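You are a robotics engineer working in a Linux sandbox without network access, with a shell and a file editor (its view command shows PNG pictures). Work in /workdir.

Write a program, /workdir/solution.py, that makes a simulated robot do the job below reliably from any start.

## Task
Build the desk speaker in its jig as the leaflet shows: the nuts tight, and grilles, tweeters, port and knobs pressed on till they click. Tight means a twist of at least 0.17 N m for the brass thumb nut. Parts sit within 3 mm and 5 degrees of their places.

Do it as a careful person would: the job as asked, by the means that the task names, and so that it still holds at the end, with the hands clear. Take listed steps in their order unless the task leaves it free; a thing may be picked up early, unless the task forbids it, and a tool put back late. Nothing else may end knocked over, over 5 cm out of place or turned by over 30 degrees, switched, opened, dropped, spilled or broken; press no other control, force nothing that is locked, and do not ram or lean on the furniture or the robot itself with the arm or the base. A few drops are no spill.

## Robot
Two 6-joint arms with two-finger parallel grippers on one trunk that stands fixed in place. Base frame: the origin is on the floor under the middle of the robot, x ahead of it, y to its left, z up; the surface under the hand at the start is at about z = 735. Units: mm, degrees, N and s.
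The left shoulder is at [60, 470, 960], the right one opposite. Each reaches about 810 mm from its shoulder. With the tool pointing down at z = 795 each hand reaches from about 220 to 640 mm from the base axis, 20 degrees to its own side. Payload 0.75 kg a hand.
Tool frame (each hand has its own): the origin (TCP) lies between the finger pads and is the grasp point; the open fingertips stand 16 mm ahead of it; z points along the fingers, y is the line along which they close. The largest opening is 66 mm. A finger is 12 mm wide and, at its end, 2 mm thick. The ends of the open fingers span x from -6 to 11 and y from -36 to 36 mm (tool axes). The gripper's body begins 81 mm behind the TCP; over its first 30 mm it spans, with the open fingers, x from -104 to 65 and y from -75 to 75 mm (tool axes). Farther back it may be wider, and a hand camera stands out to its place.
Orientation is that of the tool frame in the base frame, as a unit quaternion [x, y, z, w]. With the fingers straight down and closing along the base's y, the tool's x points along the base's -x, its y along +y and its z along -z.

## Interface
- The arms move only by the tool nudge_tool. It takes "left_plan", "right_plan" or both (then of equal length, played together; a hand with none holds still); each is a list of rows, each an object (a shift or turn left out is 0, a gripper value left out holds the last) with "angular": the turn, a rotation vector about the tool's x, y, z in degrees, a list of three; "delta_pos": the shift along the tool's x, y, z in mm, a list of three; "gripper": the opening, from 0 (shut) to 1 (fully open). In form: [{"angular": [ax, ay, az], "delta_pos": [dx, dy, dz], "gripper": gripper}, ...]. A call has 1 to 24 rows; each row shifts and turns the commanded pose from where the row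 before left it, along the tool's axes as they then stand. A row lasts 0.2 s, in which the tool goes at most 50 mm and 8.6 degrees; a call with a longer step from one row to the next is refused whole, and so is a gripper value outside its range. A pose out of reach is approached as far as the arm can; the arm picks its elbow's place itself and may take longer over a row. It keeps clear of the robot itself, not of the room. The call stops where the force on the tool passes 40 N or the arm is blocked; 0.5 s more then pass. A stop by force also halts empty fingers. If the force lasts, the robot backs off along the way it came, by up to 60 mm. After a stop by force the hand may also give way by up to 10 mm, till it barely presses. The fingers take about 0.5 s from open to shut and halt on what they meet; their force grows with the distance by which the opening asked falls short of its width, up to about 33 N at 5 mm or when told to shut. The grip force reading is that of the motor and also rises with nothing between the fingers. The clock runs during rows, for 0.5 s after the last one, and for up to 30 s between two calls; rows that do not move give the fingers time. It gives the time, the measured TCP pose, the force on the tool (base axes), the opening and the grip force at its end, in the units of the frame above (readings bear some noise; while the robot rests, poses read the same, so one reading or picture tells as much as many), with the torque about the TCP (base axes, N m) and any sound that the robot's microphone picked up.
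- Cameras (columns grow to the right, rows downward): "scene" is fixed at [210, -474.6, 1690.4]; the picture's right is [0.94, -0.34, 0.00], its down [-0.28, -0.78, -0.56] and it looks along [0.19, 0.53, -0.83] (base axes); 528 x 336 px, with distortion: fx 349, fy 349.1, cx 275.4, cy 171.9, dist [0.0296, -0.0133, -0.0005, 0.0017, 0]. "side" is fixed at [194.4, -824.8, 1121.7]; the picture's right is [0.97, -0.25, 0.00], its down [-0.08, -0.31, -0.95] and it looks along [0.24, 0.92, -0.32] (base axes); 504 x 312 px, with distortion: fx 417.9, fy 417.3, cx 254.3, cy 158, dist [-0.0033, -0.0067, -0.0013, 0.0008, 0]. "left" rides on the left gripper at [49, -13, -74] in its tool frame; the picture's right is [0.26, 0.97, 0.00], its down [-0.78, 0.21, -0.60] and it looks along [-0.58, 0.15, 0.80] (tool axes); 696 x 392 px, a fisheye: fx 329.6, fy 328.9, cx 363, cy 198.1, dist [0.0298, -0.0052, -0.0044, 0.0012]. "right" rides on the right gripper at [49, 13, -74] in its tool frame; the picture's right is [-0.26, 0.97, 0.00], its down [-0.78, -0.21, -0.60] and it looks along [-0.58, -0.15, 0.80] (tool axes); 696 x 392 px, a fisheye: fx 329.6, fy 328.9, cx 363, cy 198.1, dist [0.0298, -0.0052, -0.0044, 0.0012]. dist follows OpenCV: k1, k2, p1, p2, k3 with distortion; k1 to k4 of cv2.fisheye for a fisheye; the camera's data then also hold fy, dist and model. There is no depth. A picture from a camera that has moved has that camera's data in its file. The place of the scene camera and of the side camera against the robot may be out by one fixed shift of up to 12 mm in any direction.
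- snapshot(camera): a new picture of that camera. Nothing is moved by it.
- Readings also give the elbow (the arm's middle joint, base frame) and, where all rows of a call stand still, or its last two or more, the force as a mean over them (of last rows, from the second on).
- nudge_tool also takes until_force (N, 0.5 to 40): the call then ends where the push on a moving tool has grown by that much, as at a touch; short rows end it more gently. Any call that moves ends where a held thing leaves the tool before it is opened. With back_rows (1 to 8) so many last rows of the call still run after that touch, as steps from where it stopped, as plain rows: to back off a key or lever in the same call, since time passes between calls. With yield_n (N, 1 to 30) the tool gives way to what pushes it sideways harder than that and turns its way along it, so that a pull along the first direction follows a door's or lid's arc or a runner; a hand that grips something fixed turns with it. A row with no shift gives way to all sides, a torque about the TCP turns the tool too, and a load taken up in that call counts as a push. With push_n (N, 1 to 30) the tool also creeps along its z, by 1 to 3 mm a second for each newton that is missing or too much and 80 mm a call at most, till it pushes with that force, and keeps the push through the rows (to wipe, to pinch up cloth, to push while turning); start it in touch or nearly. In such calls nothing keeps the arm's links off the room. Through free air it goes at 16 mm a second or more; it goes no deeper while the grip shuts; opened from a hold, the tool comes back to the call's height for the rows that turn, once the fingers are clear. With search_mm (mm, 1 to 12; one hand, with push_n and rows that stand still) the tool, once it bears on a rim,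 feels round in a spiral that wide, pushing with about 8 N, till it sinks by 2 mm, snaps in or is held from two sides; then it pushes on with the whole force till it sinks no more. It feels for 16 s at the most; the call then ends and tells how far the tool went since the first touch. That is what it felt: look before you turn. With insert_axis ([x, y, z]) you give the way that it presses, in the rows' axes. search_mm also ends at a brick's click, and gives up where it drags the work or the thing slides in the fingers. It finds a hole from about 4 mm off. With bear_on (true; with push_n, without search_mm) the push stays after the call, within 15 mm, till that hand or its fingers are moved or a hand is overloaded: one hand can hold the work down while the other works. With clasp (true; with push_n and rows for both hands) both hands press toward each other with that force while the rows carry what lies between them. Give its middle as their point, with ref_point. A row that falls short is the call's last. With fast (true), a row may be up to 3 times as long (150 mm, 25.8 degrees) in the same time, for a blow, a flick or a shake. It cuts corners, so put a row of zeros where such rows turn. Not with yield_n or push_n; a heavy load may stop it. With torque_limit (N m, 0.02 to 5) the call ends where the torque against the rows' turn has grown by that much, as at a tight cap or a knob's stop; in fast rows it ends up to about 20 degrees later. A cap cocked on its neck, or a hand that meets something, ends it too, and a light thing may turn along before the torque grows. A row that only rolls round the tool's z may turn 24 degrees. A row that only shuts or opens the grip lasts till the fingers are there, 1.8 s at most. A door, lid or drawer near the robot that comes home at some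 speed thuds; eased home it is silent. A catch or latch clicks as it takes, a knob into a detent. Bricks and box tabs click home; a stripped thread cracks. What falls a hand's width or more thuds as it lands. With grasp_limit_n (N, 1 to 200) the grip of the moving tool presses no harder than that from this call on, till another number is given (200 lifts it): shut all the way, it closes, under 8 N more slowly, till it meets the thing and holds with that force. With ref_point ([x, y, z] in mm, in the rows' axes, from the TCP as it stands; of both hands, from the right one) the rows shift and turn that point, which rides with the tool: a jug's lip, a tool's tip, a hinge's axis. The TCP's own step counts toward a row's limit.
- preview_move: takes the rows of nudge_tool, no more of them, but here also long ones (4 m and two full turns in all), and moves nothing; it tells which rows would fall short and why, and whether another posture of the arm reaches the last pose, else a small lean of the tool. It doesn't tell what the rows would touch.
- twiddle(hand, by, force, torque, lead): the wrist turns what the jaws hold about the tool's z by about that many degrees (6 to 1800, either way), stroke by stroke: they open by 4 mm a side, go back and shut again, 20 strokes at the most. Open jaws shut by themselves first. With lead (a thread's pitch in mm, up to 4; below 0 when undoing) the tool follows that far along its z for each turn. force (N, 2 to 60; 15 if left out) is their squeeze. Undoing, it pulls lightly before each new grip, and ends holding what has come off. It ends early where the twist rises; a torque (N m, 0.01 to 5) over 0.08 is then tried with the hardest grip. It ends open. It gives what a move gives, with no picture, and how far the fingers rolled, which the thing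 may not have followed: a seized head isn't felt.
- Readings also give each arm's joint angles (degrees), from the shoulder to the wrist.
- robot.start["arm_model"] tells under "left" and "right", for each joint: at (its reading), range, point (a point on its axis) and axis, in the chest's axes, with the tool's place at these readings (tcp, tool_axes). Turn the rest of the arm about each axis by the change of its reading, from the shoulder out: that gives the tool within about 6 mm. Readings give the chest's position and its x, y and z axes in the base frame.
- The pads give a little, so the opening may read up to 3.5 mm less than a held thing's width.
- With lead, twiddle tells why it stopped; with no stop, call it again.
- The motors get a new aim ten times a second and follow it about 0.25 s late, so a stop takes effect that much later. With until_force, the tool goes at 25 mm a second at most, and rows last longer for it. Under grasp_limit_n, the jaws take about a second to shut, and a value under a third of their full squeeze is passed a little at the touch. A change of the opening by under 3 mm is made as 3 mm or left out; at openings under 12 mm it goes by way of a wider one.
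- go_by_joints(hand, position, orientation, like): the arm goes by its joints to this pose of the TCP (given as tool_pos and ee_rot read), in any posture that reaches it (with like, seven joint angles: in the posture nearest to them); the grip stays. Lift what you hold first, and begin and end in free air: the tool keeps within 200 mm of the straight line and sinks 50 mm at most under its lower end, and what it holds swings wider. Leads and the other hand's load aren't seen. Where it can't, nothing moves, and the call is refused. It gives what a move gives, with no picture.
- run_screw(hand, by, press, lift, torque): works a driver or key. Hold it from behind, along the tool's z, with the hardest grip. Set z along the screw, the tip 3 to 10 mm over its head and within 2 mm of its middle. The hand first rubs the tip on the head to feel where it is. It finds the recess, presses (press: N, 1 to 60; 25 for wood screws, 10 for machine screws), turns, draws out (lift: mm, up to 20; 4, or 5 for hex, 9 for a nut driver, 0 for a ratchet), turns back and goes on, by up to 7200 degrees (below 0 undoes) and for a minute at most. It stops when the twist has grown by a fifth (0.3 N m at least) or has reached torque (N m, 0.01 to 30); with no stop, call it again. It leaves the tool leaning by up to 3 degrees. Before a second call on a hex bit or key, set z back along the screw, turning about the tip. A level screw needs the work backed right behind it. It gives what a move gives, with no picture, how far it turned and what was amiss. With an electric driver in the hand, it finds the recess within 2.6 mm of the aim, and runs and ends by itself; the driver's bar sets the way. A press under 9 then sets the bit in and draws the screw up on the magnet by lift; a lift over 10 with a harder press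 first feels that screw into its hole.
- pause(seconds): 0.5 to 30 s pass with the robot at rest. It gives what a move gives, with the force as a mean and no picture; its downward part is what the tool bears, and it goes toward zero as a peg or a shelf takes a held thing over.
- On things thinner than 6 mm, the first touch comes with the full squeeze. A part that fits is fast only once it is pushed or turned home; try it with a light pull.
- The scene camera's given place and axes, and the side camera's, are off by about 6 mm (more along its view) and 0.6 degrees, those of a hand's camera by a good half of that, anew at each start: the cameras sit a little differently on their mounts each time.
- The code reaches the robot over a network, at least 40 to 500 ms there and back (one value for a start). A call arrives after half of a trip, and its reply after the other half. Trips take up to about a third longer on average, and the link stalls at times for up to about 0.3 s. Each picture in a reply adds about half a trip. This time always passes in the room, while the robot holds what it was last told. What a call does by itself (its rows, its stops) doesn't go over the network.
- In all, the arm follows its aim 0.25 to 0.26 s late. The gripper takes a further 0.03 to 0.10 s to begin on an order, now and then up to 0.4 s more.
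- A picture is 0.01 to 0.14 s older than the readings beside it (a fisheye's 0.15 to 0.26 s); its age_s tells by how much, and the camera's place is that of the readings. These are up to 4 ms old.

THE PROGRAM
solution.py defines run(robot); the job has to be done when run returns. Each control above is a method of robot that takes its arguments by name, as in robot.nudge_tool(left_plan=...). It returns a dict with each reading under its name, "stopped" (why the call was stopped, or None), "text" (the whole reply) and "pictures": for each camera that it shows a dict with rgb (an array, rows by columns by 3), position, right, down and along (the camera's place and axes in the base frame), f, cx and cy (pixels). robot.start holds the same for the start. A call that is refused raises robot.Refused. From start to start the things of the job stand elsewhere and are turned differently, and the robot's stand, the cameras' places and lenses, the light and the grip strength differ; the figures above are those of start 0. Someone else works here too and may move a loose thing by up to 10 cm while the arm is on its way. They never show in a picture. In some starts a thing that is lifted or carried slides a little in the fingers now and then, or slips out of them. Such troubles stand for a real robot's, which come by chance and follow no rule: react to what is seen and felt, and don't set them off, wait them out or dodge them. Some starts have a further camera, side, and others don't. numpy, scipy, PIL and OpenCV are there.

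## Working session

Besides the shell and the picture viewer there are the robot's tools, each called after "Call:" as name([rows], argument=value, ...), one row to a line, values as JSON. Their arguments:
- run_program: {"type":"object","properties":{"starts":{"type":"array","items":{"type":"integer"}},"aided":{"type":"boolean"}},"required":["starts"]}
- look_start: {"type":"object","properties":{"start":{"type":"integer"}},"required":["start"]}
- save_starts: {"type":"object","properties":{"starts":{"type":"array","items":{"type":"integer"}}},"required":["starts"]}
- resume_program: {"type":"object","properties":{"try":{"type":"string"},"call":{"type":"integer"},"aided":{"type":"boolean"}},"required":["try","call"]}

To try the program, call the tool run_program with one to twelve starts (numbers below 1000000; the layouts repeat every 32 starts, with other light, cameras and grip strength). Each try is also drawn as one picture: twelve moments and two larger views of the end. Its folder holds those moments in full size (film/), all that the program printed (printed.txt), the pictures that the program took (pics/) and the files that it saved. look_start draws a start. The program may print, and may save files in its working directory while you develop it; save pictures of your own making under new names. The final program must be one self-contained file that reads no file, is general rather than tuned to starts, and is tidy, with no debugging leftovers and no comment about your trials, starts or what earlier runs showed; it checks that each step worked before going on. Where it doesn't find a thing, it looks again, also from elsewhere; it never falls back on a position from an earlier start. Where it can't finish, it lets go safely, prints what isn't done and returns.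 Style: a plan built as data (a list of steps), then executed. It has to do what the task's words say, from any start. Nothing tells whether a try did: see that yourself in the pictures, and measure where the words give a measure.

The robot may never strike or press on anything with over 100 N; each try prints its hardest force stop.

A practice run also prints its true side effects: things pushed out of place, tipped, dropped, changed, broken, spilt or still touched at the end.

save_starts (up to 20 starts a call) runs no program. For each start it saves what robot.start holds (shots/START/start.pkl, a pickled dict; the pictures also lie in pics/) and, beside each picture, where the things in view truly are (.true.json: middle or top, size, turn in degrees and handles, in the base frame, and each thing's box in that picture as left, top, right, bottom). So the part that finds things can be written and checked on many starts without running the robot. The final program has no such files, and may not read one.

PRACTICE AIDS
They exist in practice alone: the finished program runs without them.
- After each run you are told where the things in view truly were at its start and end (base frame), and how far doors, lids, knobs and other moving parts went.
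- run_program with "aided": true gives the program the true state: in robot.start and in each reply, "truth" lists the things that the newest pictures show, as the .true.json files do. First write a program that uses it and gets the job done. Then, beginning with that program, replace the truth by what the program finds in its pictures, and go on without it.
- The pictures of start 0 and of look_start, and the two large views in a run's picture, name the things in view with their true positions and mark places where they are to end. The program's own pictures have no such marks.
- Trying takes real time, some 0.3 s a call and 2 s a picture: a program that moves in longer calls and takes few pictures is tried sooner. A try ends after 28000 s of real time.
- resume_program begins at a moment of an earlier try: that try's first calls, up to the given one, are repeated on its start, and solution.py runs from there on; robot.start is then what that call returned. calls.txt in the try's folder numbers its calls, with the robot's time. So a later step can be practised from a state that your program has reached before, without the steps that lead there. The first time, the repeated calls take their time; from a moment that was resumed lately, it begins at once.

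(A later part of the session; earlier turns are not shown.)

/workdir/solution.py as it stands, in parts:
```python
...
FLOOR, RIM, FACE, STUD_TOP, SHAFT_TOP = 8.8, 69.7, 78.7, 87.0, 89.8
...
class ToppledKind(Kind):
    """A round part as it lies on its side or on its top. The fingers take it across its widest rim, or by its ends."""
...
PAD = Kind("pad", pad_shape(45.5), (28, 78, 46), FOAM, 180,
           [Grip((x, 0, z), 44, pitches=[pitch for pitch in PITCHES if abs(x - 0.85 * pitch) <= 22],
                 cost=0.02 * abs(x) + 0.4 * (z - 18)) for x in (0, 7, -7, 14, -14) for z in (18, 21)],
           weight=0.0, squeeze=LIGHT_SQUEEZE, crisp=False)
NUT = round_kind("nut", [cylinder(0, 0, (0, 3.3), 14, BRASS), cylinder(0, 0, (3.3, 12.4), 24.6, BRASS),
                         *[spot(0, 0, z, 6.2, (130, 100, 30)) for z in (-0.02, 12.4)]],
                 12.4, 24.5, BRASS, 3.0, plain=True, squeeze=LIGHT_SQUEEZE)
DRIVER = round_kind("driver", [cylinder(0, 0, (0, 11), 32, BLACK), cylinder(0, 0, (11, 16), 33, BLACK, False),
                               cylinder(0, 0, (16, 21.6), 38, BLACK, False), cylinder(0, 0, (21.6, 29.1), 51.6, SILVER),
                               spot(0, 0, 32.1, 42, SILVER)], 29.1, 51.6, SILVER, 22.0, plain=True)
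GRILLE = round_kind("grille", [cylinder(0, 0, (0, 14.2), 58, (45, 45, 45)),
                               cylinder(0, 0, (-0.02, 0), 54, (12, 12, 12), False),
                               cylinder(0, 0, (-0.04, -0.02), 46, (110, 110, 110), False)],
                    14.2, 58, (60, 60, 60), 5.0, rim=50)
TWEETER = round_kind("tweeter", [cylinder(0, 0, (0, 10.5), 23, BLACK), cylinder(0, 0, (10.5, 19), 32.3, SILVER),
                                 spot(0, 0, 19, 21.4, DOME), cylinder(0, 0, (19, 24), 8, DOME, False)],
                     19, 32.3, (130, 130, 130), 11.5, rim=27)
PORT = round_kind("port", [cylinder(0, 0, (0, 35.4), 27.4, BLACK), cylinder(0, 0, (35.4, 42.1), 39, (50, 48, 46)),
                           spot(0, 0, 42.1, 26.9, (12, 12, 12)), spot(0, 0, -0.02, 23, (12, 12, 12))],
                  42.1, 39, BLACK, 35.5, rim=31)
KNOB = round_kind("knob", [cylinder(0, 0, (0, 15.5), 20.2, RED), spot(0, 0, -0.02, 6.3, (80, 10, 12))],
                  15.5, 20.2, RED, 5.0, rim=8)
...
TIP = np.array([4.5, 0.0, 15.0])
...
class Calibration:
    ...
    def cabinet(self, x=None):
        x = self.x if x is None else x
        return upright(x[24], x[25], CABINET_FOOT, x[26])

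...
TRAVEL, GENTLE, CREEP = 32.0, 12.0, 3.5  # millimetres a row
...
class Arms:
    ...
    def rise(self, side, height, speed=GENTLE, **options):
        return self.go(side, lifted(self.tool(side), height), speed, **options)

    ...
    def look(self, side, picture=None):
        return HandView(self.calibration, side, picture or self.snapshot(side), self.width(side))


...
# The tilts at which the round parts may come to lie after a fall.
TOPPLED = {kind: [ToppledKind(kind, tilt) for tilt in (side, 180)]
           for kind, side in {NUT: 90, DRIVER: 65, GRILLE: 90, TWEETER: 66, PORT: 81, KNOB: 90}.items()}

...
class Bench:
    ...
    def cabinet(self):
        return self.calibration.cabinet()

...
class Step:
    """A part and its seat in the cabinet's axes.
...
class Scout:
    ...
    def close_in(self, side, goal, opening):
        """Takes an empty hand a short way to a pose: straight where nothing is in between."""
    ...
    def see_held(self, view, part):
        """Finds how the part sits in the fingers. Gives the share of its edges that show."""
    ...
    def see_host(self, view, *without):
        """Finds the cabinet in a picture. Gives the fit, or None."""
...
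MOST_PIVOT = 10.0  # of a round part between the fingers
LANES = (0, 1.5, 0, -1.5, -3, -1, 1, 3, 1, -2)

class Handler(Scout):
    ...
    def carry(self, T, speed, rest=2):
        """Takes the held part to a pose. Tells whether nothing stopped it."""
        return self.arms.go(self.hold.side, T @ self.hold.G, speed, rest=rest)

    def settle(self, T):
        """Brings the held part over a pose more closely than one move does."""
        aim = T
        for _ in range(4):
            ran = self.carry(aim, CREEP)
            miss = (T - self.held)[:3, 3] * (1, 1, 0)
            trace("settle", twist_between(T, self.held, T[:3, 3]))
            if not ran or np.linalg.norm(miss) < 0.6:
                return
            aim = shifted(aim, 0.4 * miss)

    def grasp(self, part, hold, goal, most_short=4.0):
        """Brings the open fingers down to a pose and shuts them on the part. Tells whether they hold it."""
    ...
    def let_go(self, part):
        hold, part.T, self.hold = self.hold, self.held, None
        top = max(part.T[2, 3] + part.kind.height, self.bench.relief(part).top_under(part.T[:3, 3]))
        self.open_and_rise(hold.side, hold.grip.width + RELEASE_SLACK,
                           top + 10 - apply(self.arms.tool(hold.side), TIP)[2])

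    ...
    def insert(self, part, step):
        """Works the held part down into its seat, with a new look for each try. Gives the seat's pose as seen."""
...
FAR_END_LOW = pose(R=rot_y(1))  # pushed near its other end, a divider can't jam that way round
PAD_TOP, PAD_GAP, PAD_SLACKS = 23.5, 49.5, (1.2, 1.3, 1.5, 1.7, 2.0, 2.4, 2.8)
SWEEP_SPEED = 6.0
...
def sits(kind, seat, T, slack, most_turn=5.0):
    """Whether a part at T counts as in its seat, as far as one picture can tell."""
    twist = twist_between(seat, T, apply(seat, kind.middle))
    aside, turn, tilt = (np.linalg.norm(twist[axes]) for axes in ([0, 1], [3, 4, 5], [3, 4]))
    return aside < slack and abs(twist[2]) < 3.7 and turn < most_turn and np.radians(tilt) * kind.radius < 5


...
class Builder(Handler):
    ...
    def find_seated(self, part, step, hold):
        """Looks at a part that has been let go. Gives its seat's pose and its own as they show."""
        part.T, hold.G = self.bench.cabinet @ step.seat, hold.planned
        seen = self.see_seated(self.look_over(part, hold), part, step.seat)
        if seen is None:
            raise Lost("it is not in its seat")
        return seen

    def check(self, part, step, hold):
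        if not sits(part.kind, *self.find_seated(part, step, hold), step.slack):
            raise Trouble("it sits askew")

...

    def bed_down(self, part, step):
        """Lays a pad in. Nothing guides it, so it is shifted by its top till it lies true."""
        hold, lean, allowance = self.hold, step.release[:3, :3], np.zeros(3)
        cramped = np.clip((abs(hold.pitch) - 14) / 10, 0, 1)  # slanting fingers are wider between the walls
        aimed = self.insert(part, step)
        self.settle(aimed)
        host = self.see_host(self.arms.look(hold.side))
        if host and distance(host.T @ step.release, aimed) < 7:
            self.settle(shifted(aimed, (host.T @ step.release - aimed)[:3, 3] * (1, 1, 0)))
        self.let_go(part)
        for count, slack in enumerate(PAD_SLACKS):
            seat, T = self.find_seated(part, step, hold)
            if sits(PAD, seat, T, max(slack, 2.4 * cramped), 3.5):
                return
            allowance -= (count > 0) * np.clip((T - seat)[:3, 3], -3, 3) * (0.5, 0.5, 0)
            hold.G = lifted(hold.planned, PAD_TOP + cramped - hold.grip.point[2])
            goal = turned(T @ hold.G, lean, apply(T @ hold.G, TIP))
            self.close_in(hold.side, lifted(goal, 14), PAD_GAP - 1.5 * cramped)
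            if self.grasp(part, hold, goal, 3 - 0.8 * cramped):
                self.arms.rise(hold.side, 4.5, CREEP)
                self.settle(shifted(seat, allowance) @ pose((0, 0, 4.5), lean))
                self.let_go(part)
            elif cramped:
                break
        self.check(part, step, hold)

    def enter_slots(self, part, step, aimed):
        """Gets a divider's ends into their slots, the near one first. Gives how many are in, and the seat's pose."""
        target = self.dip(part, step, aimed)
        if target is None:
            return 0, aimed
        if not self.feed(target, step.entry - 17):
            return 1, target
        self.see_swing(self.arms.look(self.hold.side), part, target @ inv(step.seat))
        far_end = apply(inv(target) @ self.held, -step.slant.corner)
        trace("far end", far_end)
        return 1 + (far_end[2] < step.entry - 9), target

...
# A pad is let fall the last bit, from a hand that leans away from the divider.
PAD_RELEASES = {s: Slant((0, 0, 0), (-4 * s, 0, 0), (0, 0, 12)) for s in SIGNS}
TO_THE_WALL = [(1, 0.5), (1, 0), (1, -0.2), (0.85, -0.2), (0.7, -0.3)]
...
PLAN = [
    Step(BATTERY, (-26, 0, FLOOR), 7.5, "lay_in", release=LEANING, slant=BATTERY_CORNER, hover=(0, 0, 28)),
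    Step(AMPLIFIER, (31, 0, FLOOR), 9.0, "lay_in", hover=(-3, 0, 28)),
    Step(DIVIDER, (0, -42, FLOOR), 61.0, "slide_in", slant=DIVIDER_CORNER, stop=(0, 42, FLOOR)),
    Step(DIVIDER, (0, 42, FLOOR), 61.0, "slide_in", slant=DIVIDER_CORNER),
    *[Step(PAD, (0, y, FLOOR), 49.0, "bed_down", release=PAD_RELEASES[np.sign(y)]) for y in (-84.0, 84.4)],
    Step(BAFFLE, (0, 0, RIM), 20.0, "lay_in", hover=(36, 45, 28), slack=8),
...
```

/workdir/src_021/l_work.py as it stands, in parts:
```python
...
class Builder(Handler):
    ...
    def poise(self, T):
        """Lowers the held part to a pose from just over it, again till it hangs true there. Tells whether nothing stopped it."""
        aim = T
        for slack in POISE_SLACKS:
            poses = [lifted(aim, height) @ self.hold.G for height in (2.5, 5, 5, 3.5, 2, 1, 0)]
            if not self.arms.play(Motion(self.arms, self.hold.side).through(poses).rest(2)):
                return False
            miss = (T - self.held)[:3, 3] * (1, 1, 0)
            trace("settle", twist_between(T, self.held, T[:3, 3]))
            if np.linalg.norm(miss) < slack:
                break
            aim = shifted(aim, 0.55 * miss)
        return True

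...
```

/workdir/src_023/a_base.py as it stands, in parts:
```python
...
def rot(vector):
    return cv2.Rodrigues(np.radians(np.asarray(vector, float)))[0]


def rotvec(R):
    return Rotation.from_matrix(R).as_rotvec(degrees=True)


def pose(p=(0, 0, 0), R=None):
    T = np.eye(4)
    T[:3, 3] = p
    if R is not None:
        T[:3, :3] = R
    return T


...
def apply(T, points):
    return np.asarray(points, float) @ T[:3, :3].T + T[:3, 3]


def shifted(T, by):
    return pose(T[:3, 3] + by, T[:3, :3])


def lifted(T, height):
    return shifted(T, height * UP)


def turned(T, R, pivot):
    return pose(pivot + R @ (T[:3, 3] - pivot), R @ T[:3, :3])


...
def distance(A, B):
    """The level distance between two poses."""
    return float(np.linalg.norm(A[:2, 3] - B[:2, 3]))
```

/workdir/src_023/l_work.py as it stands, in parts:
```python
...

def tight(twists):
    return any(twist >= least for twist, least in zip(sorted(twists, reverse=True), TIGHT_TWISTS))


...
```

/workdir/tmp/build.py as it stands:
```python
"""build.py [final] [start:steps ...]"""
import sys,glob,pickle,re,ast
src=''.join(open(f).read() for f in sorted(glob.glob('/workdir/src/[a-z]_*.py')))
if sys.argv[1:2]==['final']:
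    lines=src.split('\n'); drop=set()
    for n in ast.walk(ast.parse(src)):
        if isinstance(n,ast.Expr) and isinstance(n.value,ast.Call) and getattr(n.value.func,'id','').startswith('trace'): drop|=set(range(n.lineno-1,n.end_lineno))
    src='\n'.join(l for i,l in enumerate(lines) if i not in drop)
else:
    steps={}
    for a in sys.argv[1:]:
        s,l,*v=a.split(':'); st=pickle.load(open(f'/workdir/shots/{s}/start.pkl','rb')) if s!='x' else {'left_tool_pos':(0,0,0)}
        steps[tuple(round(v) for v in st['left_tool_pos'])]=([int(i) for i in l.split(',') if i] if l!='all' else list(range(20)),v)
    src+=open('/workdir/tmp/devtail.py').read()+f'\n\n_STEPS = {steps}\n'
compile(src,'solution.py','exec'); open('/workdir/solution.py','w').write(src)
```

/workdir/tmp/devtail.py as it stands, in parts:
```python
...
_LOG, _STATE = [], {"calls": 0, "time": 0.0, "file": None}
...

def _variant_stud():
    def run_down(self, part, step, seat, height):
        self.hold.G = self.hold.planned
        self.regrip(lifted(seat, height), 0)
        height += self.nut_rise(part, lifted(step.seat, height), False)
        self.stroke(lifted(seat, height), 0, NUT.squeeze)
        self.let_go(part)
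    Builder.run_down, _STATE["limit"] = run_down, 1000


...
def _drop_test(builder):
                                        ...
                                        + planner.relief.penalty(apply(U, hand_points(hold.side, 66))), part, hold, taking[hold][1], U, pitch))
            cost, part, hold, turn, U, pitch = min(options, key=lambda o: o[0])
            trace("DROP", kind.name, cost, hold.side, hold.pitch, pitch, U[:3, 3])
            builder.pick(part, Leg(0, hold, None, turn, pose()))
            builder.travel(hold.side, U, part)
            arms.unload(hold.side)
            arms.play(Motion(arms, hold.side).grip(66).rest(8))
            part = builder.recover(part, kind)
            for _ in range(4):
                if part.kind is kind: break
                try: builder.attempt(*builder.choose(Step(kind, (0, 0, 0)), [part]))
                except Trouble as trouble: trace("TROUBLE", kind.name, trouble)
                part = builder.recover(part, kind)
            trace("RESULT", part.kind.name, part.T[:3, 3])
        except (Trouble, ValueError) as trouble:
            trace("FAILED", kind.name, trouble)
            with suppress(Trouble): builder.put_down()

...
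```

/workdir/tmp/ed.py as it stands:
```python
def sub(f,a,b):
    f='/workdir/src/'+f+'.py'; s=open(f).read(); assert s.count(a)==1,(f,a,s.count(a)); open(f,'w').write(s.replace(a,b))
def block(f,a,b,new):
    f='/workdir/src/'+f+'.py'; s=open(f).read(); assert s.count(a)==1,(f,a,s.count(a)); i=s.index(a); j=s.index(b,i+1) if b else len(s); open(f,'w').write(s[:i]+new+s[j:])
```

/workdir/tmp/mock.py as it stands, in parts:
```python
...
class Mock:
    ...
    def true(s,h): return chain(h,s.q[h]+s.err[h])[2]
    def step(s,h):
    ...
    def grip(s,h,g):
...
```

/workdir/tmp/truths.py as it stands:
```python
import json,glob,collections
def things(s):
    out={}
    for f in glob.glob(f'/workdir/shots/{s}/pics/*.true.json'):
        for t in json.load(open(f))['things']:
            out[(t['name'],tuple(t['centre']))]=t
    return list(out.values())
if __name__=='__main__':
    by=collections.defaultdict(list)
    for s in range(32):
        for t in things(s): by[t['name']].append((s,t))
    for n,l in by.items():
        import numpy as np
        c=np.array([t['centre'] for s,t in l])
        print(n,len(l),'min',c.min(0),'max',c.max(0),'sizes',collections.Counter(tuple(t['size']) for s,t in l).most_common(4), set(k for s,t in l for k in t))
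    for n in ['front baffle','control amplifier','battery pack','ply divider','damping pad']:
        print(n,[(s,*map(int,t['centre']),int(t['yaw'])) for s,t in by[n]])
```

```bash
cd /workdir/tmp; cat > e7.py <<'EOF'
exec(open('ed.py').read())
sub('h_bench','''TOPPLED = {kind: [ToppledKind(kind, tilt) for tilt in (side, 180)]
           for kind, side in {NUT: 90, DRIVER: 65, GRILLE: 90, TWEETER: 66, PORT: 81, KNOB: 90}.items()}''',
'''TOPPLED = {kind: [ToppledKind(kind, tilt) for tilt in (*tilts, 180)] for kind, *tilts in (
    (NUT, 90), (DRIVER, 65), (GRILLE, 90), (TWEETER, 66, 95), (PORT, 81), (KNOB, 90))}''')
sub('k_hand','''        for _ in range(4):
            ran = self.carry(aim, CREEP)''','''        for slack in SETTLE_SLACKS:
            ran = self.carry(aim, CREEP)''')
sub('k_hand','np.linalg.norm(miss) < 0.6:','np.linalg.norm(miss) < slack:')
sub('k_hand','LANES = (0, 1.5','SETTLE_SLACKS = (0.55, 0.55, 0.55, 0.6, 0.7, 0.9, 1.2)\nLANES = (0, 1.5')
sub('l_work','PAD_TOP, PAD_GAP, PAD_SLACKS = 23.5, 49.5, (1.2, 1.3, 1.5, 1.7, 2.0, 2.4, 2.8)',
'''PAD_TOP, PAD_GAP = 23.5, 49.5
PAD_SLACKS, CRAMPED_SLACK = (0.9, 0.9, 1.0, 1.1, 1.2, 1.3, 1.5, 1.8, 2.2, 2.6), 2.2''')
block('l_work','    def bed_down(','    def enter_slots(','''    def shift_pad(self, part, hold, T, aim, cramped):
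        """Takes a pad that lies at T by its top, and lets it go again at an aim. Tells whether it got hold of it."""
        hold.G = lifted(hold.planned, PAD_TOP + cramped - hold.grip.point[2])
        midway = rot((cramped * np.clip(np.degrees((T - aim)[1, 3] / (RIM - FLOOR - PAD_TOP)), -6, 6), 0, 0))
        goal = turned(T @ hold.G, midway @ aim[:3, :3] @ self.bench.cabinet[:3, :3].T, apply(T @ hold.G, TIP))
        self.close_in(hold.side, lifted(goal, 14), PAD_GAP - 1.5 * cramped)
        if not self.grasp(part, hold, goal, 3 - 0.8 * cramped):
            return False
        with suppress(Lost):
            self.arms.rise(hold.side, 4.5, CREEP)
            self.settle(lifted(aim, 4.5))
        self.let_go(part)
        return True

    def bed_down(self, part, step):
        """Lays a pad in. Nothing guides it, so it is shifted by its top till it lies true."""
        hold, lean, shifts = self.hold, pose(R=step.release[:3, :3]), 0
        cramped = np.clip((abs(hold.pitch) - 14) / 10, 0, 1)  # slanting fingers are wider between the walls
        aimed = self.insert(part, step)
        self.settle(aimed)
        view = self.arms.look(hold.side)
        self.see_held(view, part)
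        host = self.see_host(view)
        if host and distance(host.T @ step.release, aimed) < 7:
            self.settle(shifted(aimed, (host.T @ step.release - aimed)[:3, 3] * (1, 1, 0)))
        self.let_go(part)
        allowance, moved = 13 * lean[1, 2] * np.array([0, -1, 0]), False  # it lands toward where the hand leans
        for slack in PAD_SLACKS:
            seat, T = self.find_seated(part, step, hold)
            if sits(PAD, seat, T, max(slack, CRAMPED_SLACK * cramped), 3.5):
                return
            allowance -= moved * np.clip((T - seat)[:3, 3], -3, 3) * (1, 1, 0) / (shifts + 1.5)
            moved = self.shift_pad(part, hold, T, shifted(seat, allowance) @ lean, cramped)
            shifts += moved
        self.check(part, step, hold)

''')
sub('m_run','(-4 * s, 0, 0), (0, 0, 12))','(-4 * s, 0, 0), (0.6, -0.4 * s, 12))')
sub('m_run','Step(PAD, (0, y, FLOOR), 49.0, "bed_down", release=PAD_RELEASES[np.sign(y)]) for y in (-84.0, 84.4)]','Step(PAD, (-0.4, 84.5 * s, FLOOR), 49.0, "bed_down", release=PAD_RELEASES[s]) for s in (-1, 1)]')
EOF
python e7.py; python - <<'EOF'
s=open('/workdir/tmp/devtail.py').read()
s=s.replace('def _variant_stud():','def _variant_pads():\n    global CRAMPED_SLACK\n    _STATE["limit"], CRAMPED_SLACK = 720, 0.7\n\n\ndef _variant_stud():',1)
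open('/workdir/tmp/devtail.py','w').write(s)
EOF
python build.py; python - <<'EOF'
exec(open('/workdir/solution.py').read())
for st in PLAN[4:6]:
    lean=pose(R=st.release[:3,:3]); print(st.seat[:3,3], st.release[:3,3], 13*lean[1,2]*np.array([0,-1,0]))
print([k.tilt for k in TOPPLED[TWEETER]], TOPPLED[NUT][-1].tilt)
EOF
grep -n "^def pose" -A8 ../src/a_base.py; ls ../shots | tr '\n' ' '; sed -n 1,30p mock.py
```

```text
[ -0.4 -84.5   8.8] [  0.2 -84.1  20.8] [-0.    0.91 -0.  ]
[-0.4 84.5  8.8] [ 0.2 84.1 20.8] [ 0.   -0.91  0.  ]
[66, 95, 180] 180
37:def pose(p=(0, 0, 0), R=None):
38-    T = np.eye(4)
39-    T[:3, 3] = p
40-    if R is not None:
41-        T[:3, :3] = R
42-    return T
43-
44-
45-def upright(x, y, z, yaw=0.0):
0 1 10 11 12 13 14 15 16 17 18 19 2 20 21 22 23 24 25 26 27 28 29 3 30 31 4 5 6 7 8 9 import sys,os,pickle,numpy as np
os.makedirs('/tmp/mock',exist_ok=True); os.chdir('/tmp/mock'); sys.path.insert(0,'/workdir/tmp')
exec(open('/workdir/solution.py').read())
from truths import things
KINDS={'control amplifier':(AMPLIFIER,90),'battery pack':(BATTERY,90),'ply divider':(DIVIDER,0),'damping pad':(PAD,90),'front baffle':(BAFFLE,90),'brass thumb nut':(NUT,0),'full range driver':(DRIVER,0),'driver grille':(GRILLE,0),'small tweeter':(TWEETER,0)}
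def layout(s):
    W=[[KINDS[t['name']][0],upright(*t['centre'][:2],t['foot_top_z'][0],t['yaw']+KINDS[t['name']][1])] for t in things(s)]
    B=[T for k,T in W if k is BAFFLE][0]; C=upright(B[0,3]+70,B[1,3]-328,CABINET_FOOT); rng=np.random.default_rng(s)
    for k,n in ((NUT,4),(DRIVER,2),(GRILLE,2),(TWEETER,2),(PORT,1),(KNOB,2)):
        while sum(w[0] is k for w in W)<n:
            T=upright(*(C[:2,3]+rng.uniform((-190,-480),(130,-190))),TABLE)
            if all(distance(T,U)>k.radius+j.radius+15 for j,U in W): W.append([k,T])
    return W,C
class Mock:
    class Refused(Exception): pass
    def __init__(s,n):
        s.start=st=pickle.load(open(f'/workdir/shots/{n}/start.pkl','rb')); s.W,s.C=layout(n); s.t=0; s.held={}
        rd=lambda h:pose(st[h+'_tool_pos'],Rotation.from_quat(st[h+'_ee_rot']).as_matrix())
        s.cmd={h:rd(h) for h in SIDES}; s.q={h:joints_of(h,rd(h)) for h in SIDES}; s.w=dict.fromkeys(SIDES,66.)
        s.given={h:inv(rd(h))@picture_pose(st['pictures'][h]) for h in SIDES}; s.mount={h:find_mount([st['pictures'][h]],s.given[h]) for h in SIDES}
        s.err={h:np.random.default_rng(n+len(h)).normal(0,1,6)*[1,.4,.6,2,1.5,2] for h in SIDES}; s.rack=[T for k,T in s.W if k is DIVIDER]; s.rack=s.rack[0]*.5+s.rack[1]*.5
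    def true(s,h): return chain(h,s.q[h]+s.err[h])[2]
    def step(s,h):
        c=joints_of(h,s.cmd[h]); old=s.q[h].copy()
        if h in s.held: k=s.held[h][0][0]; c=c-lead_for(h,s.q[h],k.weight*UP,apply(s.held[h][1],k.middle))
        a,b=(c-joint_lag(h,s.q[h],k*np.ones(6)*1.1) for k in (1,-1)); s.q[h]=np.clip(s.q[h],a,b)
        if h in s.held:
            k=s.held[h][0][0]; U=inv(s.C)@s.true(h)@s.held[h][1]; U0=inv(s.C)@chain(h,old+s.err[h])[2]@s.held[h][1]
            if abs(U[0,3])<70 and abs(U[1,3])<140:
                low={NUT:FACE+7,GRILLE:FACE+1,PORT:FACE-33,TWEETER:FACE-8,KNOB:FACE+3}.get(k,-99)
```

```bash
cd /workdir/tmp; cat > e8.py <<'EOF'
exec(open('ed.py').read())
block('l_work','    def shift_pad(','        self.close_in(hold.side, lifted(goal, 14)','''    def shift_pad(self, part, hold, T, aim):
        """Takes a pad that lies at T by its top, and lets it go again at an aim. Tells whether it got hold of it."""
        cramped = cramping(hold)
        centring = np.clip(np.degrees((T - aim)[1, 3] / (RIM - FLOOR - PAD_TOP)), -6, 6)
        hold.G = lifted(hold.planned, PAD_TOP + cramped - hold.grip.point[2])
        goal = turned(T @ hold.G, rot((rotvec(aim[:3, :3])[0] + cramped * centring, 0, 0)), apply(T @ hold.G, TIP))
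''')
sub('l_work','''        cramped = np.clip((abs(hold.pitch) - 14) / 10, 0, 1)  # slanting fingers are wider between the walls
''','')
sub('l_work','CRAMPED_SLACK * cramped)','CRAMPED_SLACK * cramping(hold))')
sub('l_work','@ lean, cramped)','@ lean)')
sub('l_work','''def tight(twists):''','''def cramping(hold):
    """How short of room, from 0 to 1, the fingers are beside a pad. Slanting ones are wider between the walls."""
    return np.clip((abs(hold.pitch) - 14) / 10, 0, 1)


def tight(twists):''')
EOF
python e8.py; python build.py; sed -n 30,80p mock.py | tail -12; (time timeout 200 python mock.py 13 2,3,4,5) 2>&1 | tail -8; grep -nE "LEG|seated pad|down|FAILED|LOST" /tmp/mock/trace.txt | tail -24 | cut -c1-170
```

```text
        h=camera; p=dict(s.start['pictures'][h]); T=chain(h,s.q[h])[2]@s.given[h]; p.update(position=T[:3,3],right=T[:3,0],down=T[:3,1],along=T[:3,2])
        v=View(p,s.true(h)@s.mount[h]); px=np.dstack(np.meshgrid(np.arange(696.),np.arange(392.))).reshape(-1,2)
        col=cast_scene([(CABINET.shape,s.C),(RACK,s.rack)]+[(k.shape,U) for k,U in s.W],v.eye,v.rays(px))[1].reshape(392,696,3)
        for c in finger_pieces(s.w[h]): v.hide(apply(s.true(h),c),1)
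        p['rgb']=(col*np.where(v.free,1,.1)[...,None]).astype(np.uint8); return dict(stopped=None,text='',pictures={h:p})
if __name__=='__main__':
    m=Mock(int(sys.argv[1]))
    if sys.argv[2:]: PLAN=[PLAN[int(i)] for i in sys.argv[2].split(',')]
    MOST_TRIES=4; run(m)
    for k,T in m.W:
        U=inv(m.C)@T
        if abs(U[0,3])<70 and abs(U[1,3])<140: print(k.name,U[:3,3],'%.1f %.1f'%(yaw_of(U),tilt_of(U)))
divider [ -2.98 -44.47   8.8 ] 0.3 0.0
pad [ 0.31 85.05  8.8 ] -180.0 0.0
divider [ 4.41 40.8   8.8 ] 1.6 0.0
pad [ -0.61 -85.08   8.8 ] 0.1 0.0

real	2m23.123s
user	2m40.538s
sys	0m8.363s
72:54 103s LEG divider 1.16 slide_in left 8 0 [530.5 87.5 751.9] -0.66 [530.2 87.8 743.1] -0.05
75:59 111s down [-0.35 -0.34 -1.08]
77:60 113s down [-0.39 -0.40 -1.07]
109:90 161s LEG divider 2.17 slide_in left 0 0 [642.5 384.9 740.0] -89.89 [530.3 171.8 743.1] -0.05
111:95 171s down [0.04 0.41 -1.22]
112:96 173s down [0.09 0.38 -1.13]
141:123 221s LEG divider 0.21 slide_in left 0 0 [530.8 171.1 739.4] -0.30 [530.3 171.8 743.1] -0.05
144:128 228s down [-0.22 -0.32 -1.01]
146:129 230s down [-0.29 -0.34 -1.01]
177:157 275s LEG divider 0.21 slide_in left 0 0 [528.9 172.0 748.7] -0.04 [530.3 171.8 743.1] -0.05
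180:162 282s down [-0.16 -0.30 -1.08]
182:163 285s down [-0.22 -0.31 -1.07]
238:220 381s LEG pad 18.06 bed_down left 24 0 [630.0 502.7 735.0] -83.09 [529.8 45.3 743.1] -0.90
240:225 391s down [-0.21 0.38 -1.09]
263:252 434s seated pad 1.00 65 1.00 [2.27 0.20 0.81 -0.05 -0.24 -0.08]
266:254 439s down [-0.54 -0.28 -1.03]
270:262 450s seated pad 1.00 45 1.00 [1.32 0.03 0.10 -0.01 -0.01 0.02]
271:262 450s LEG pad 1.64 bed_down left 0 0 [619.9 603.5 735.0] -23.49 [529.9 214.3 743.1] -0.05
273:270 465s down [-0.26 0.41 -1.21]
295:294 504s seated pad 1.00 123 1.00 [3.98 -0.12 2.34 -0.02 -0.48 0.12]
298:296 508s down [-0.29 -0.37 -1.02]
302:302 517s seated pad 1.00 124 1.00 [-0.38 1.07 2.32 -0.02 -0.52 -0.04]
305:304 521s down [-0.27 -0.37 -0.98]
309:310 530s seated pad 0.86 107 0.86 [-0.01 0.60 1.77 0.08 -0.38 0.00]
```

```bash
cd /workdir/tmp; sed -i 's/CRAMPED_SLACK = 720, 0.7/CRAMPED_SLACK = 660, 0.7/' devtail.py; python build.py x:2,3,4,5:pads; tail -2 ../solution.py; cp -r ../src ../src_024
```

```text
_STEPS = {(0, 0, 0): ([2, 3, 4, 5], ['pads'])}
```

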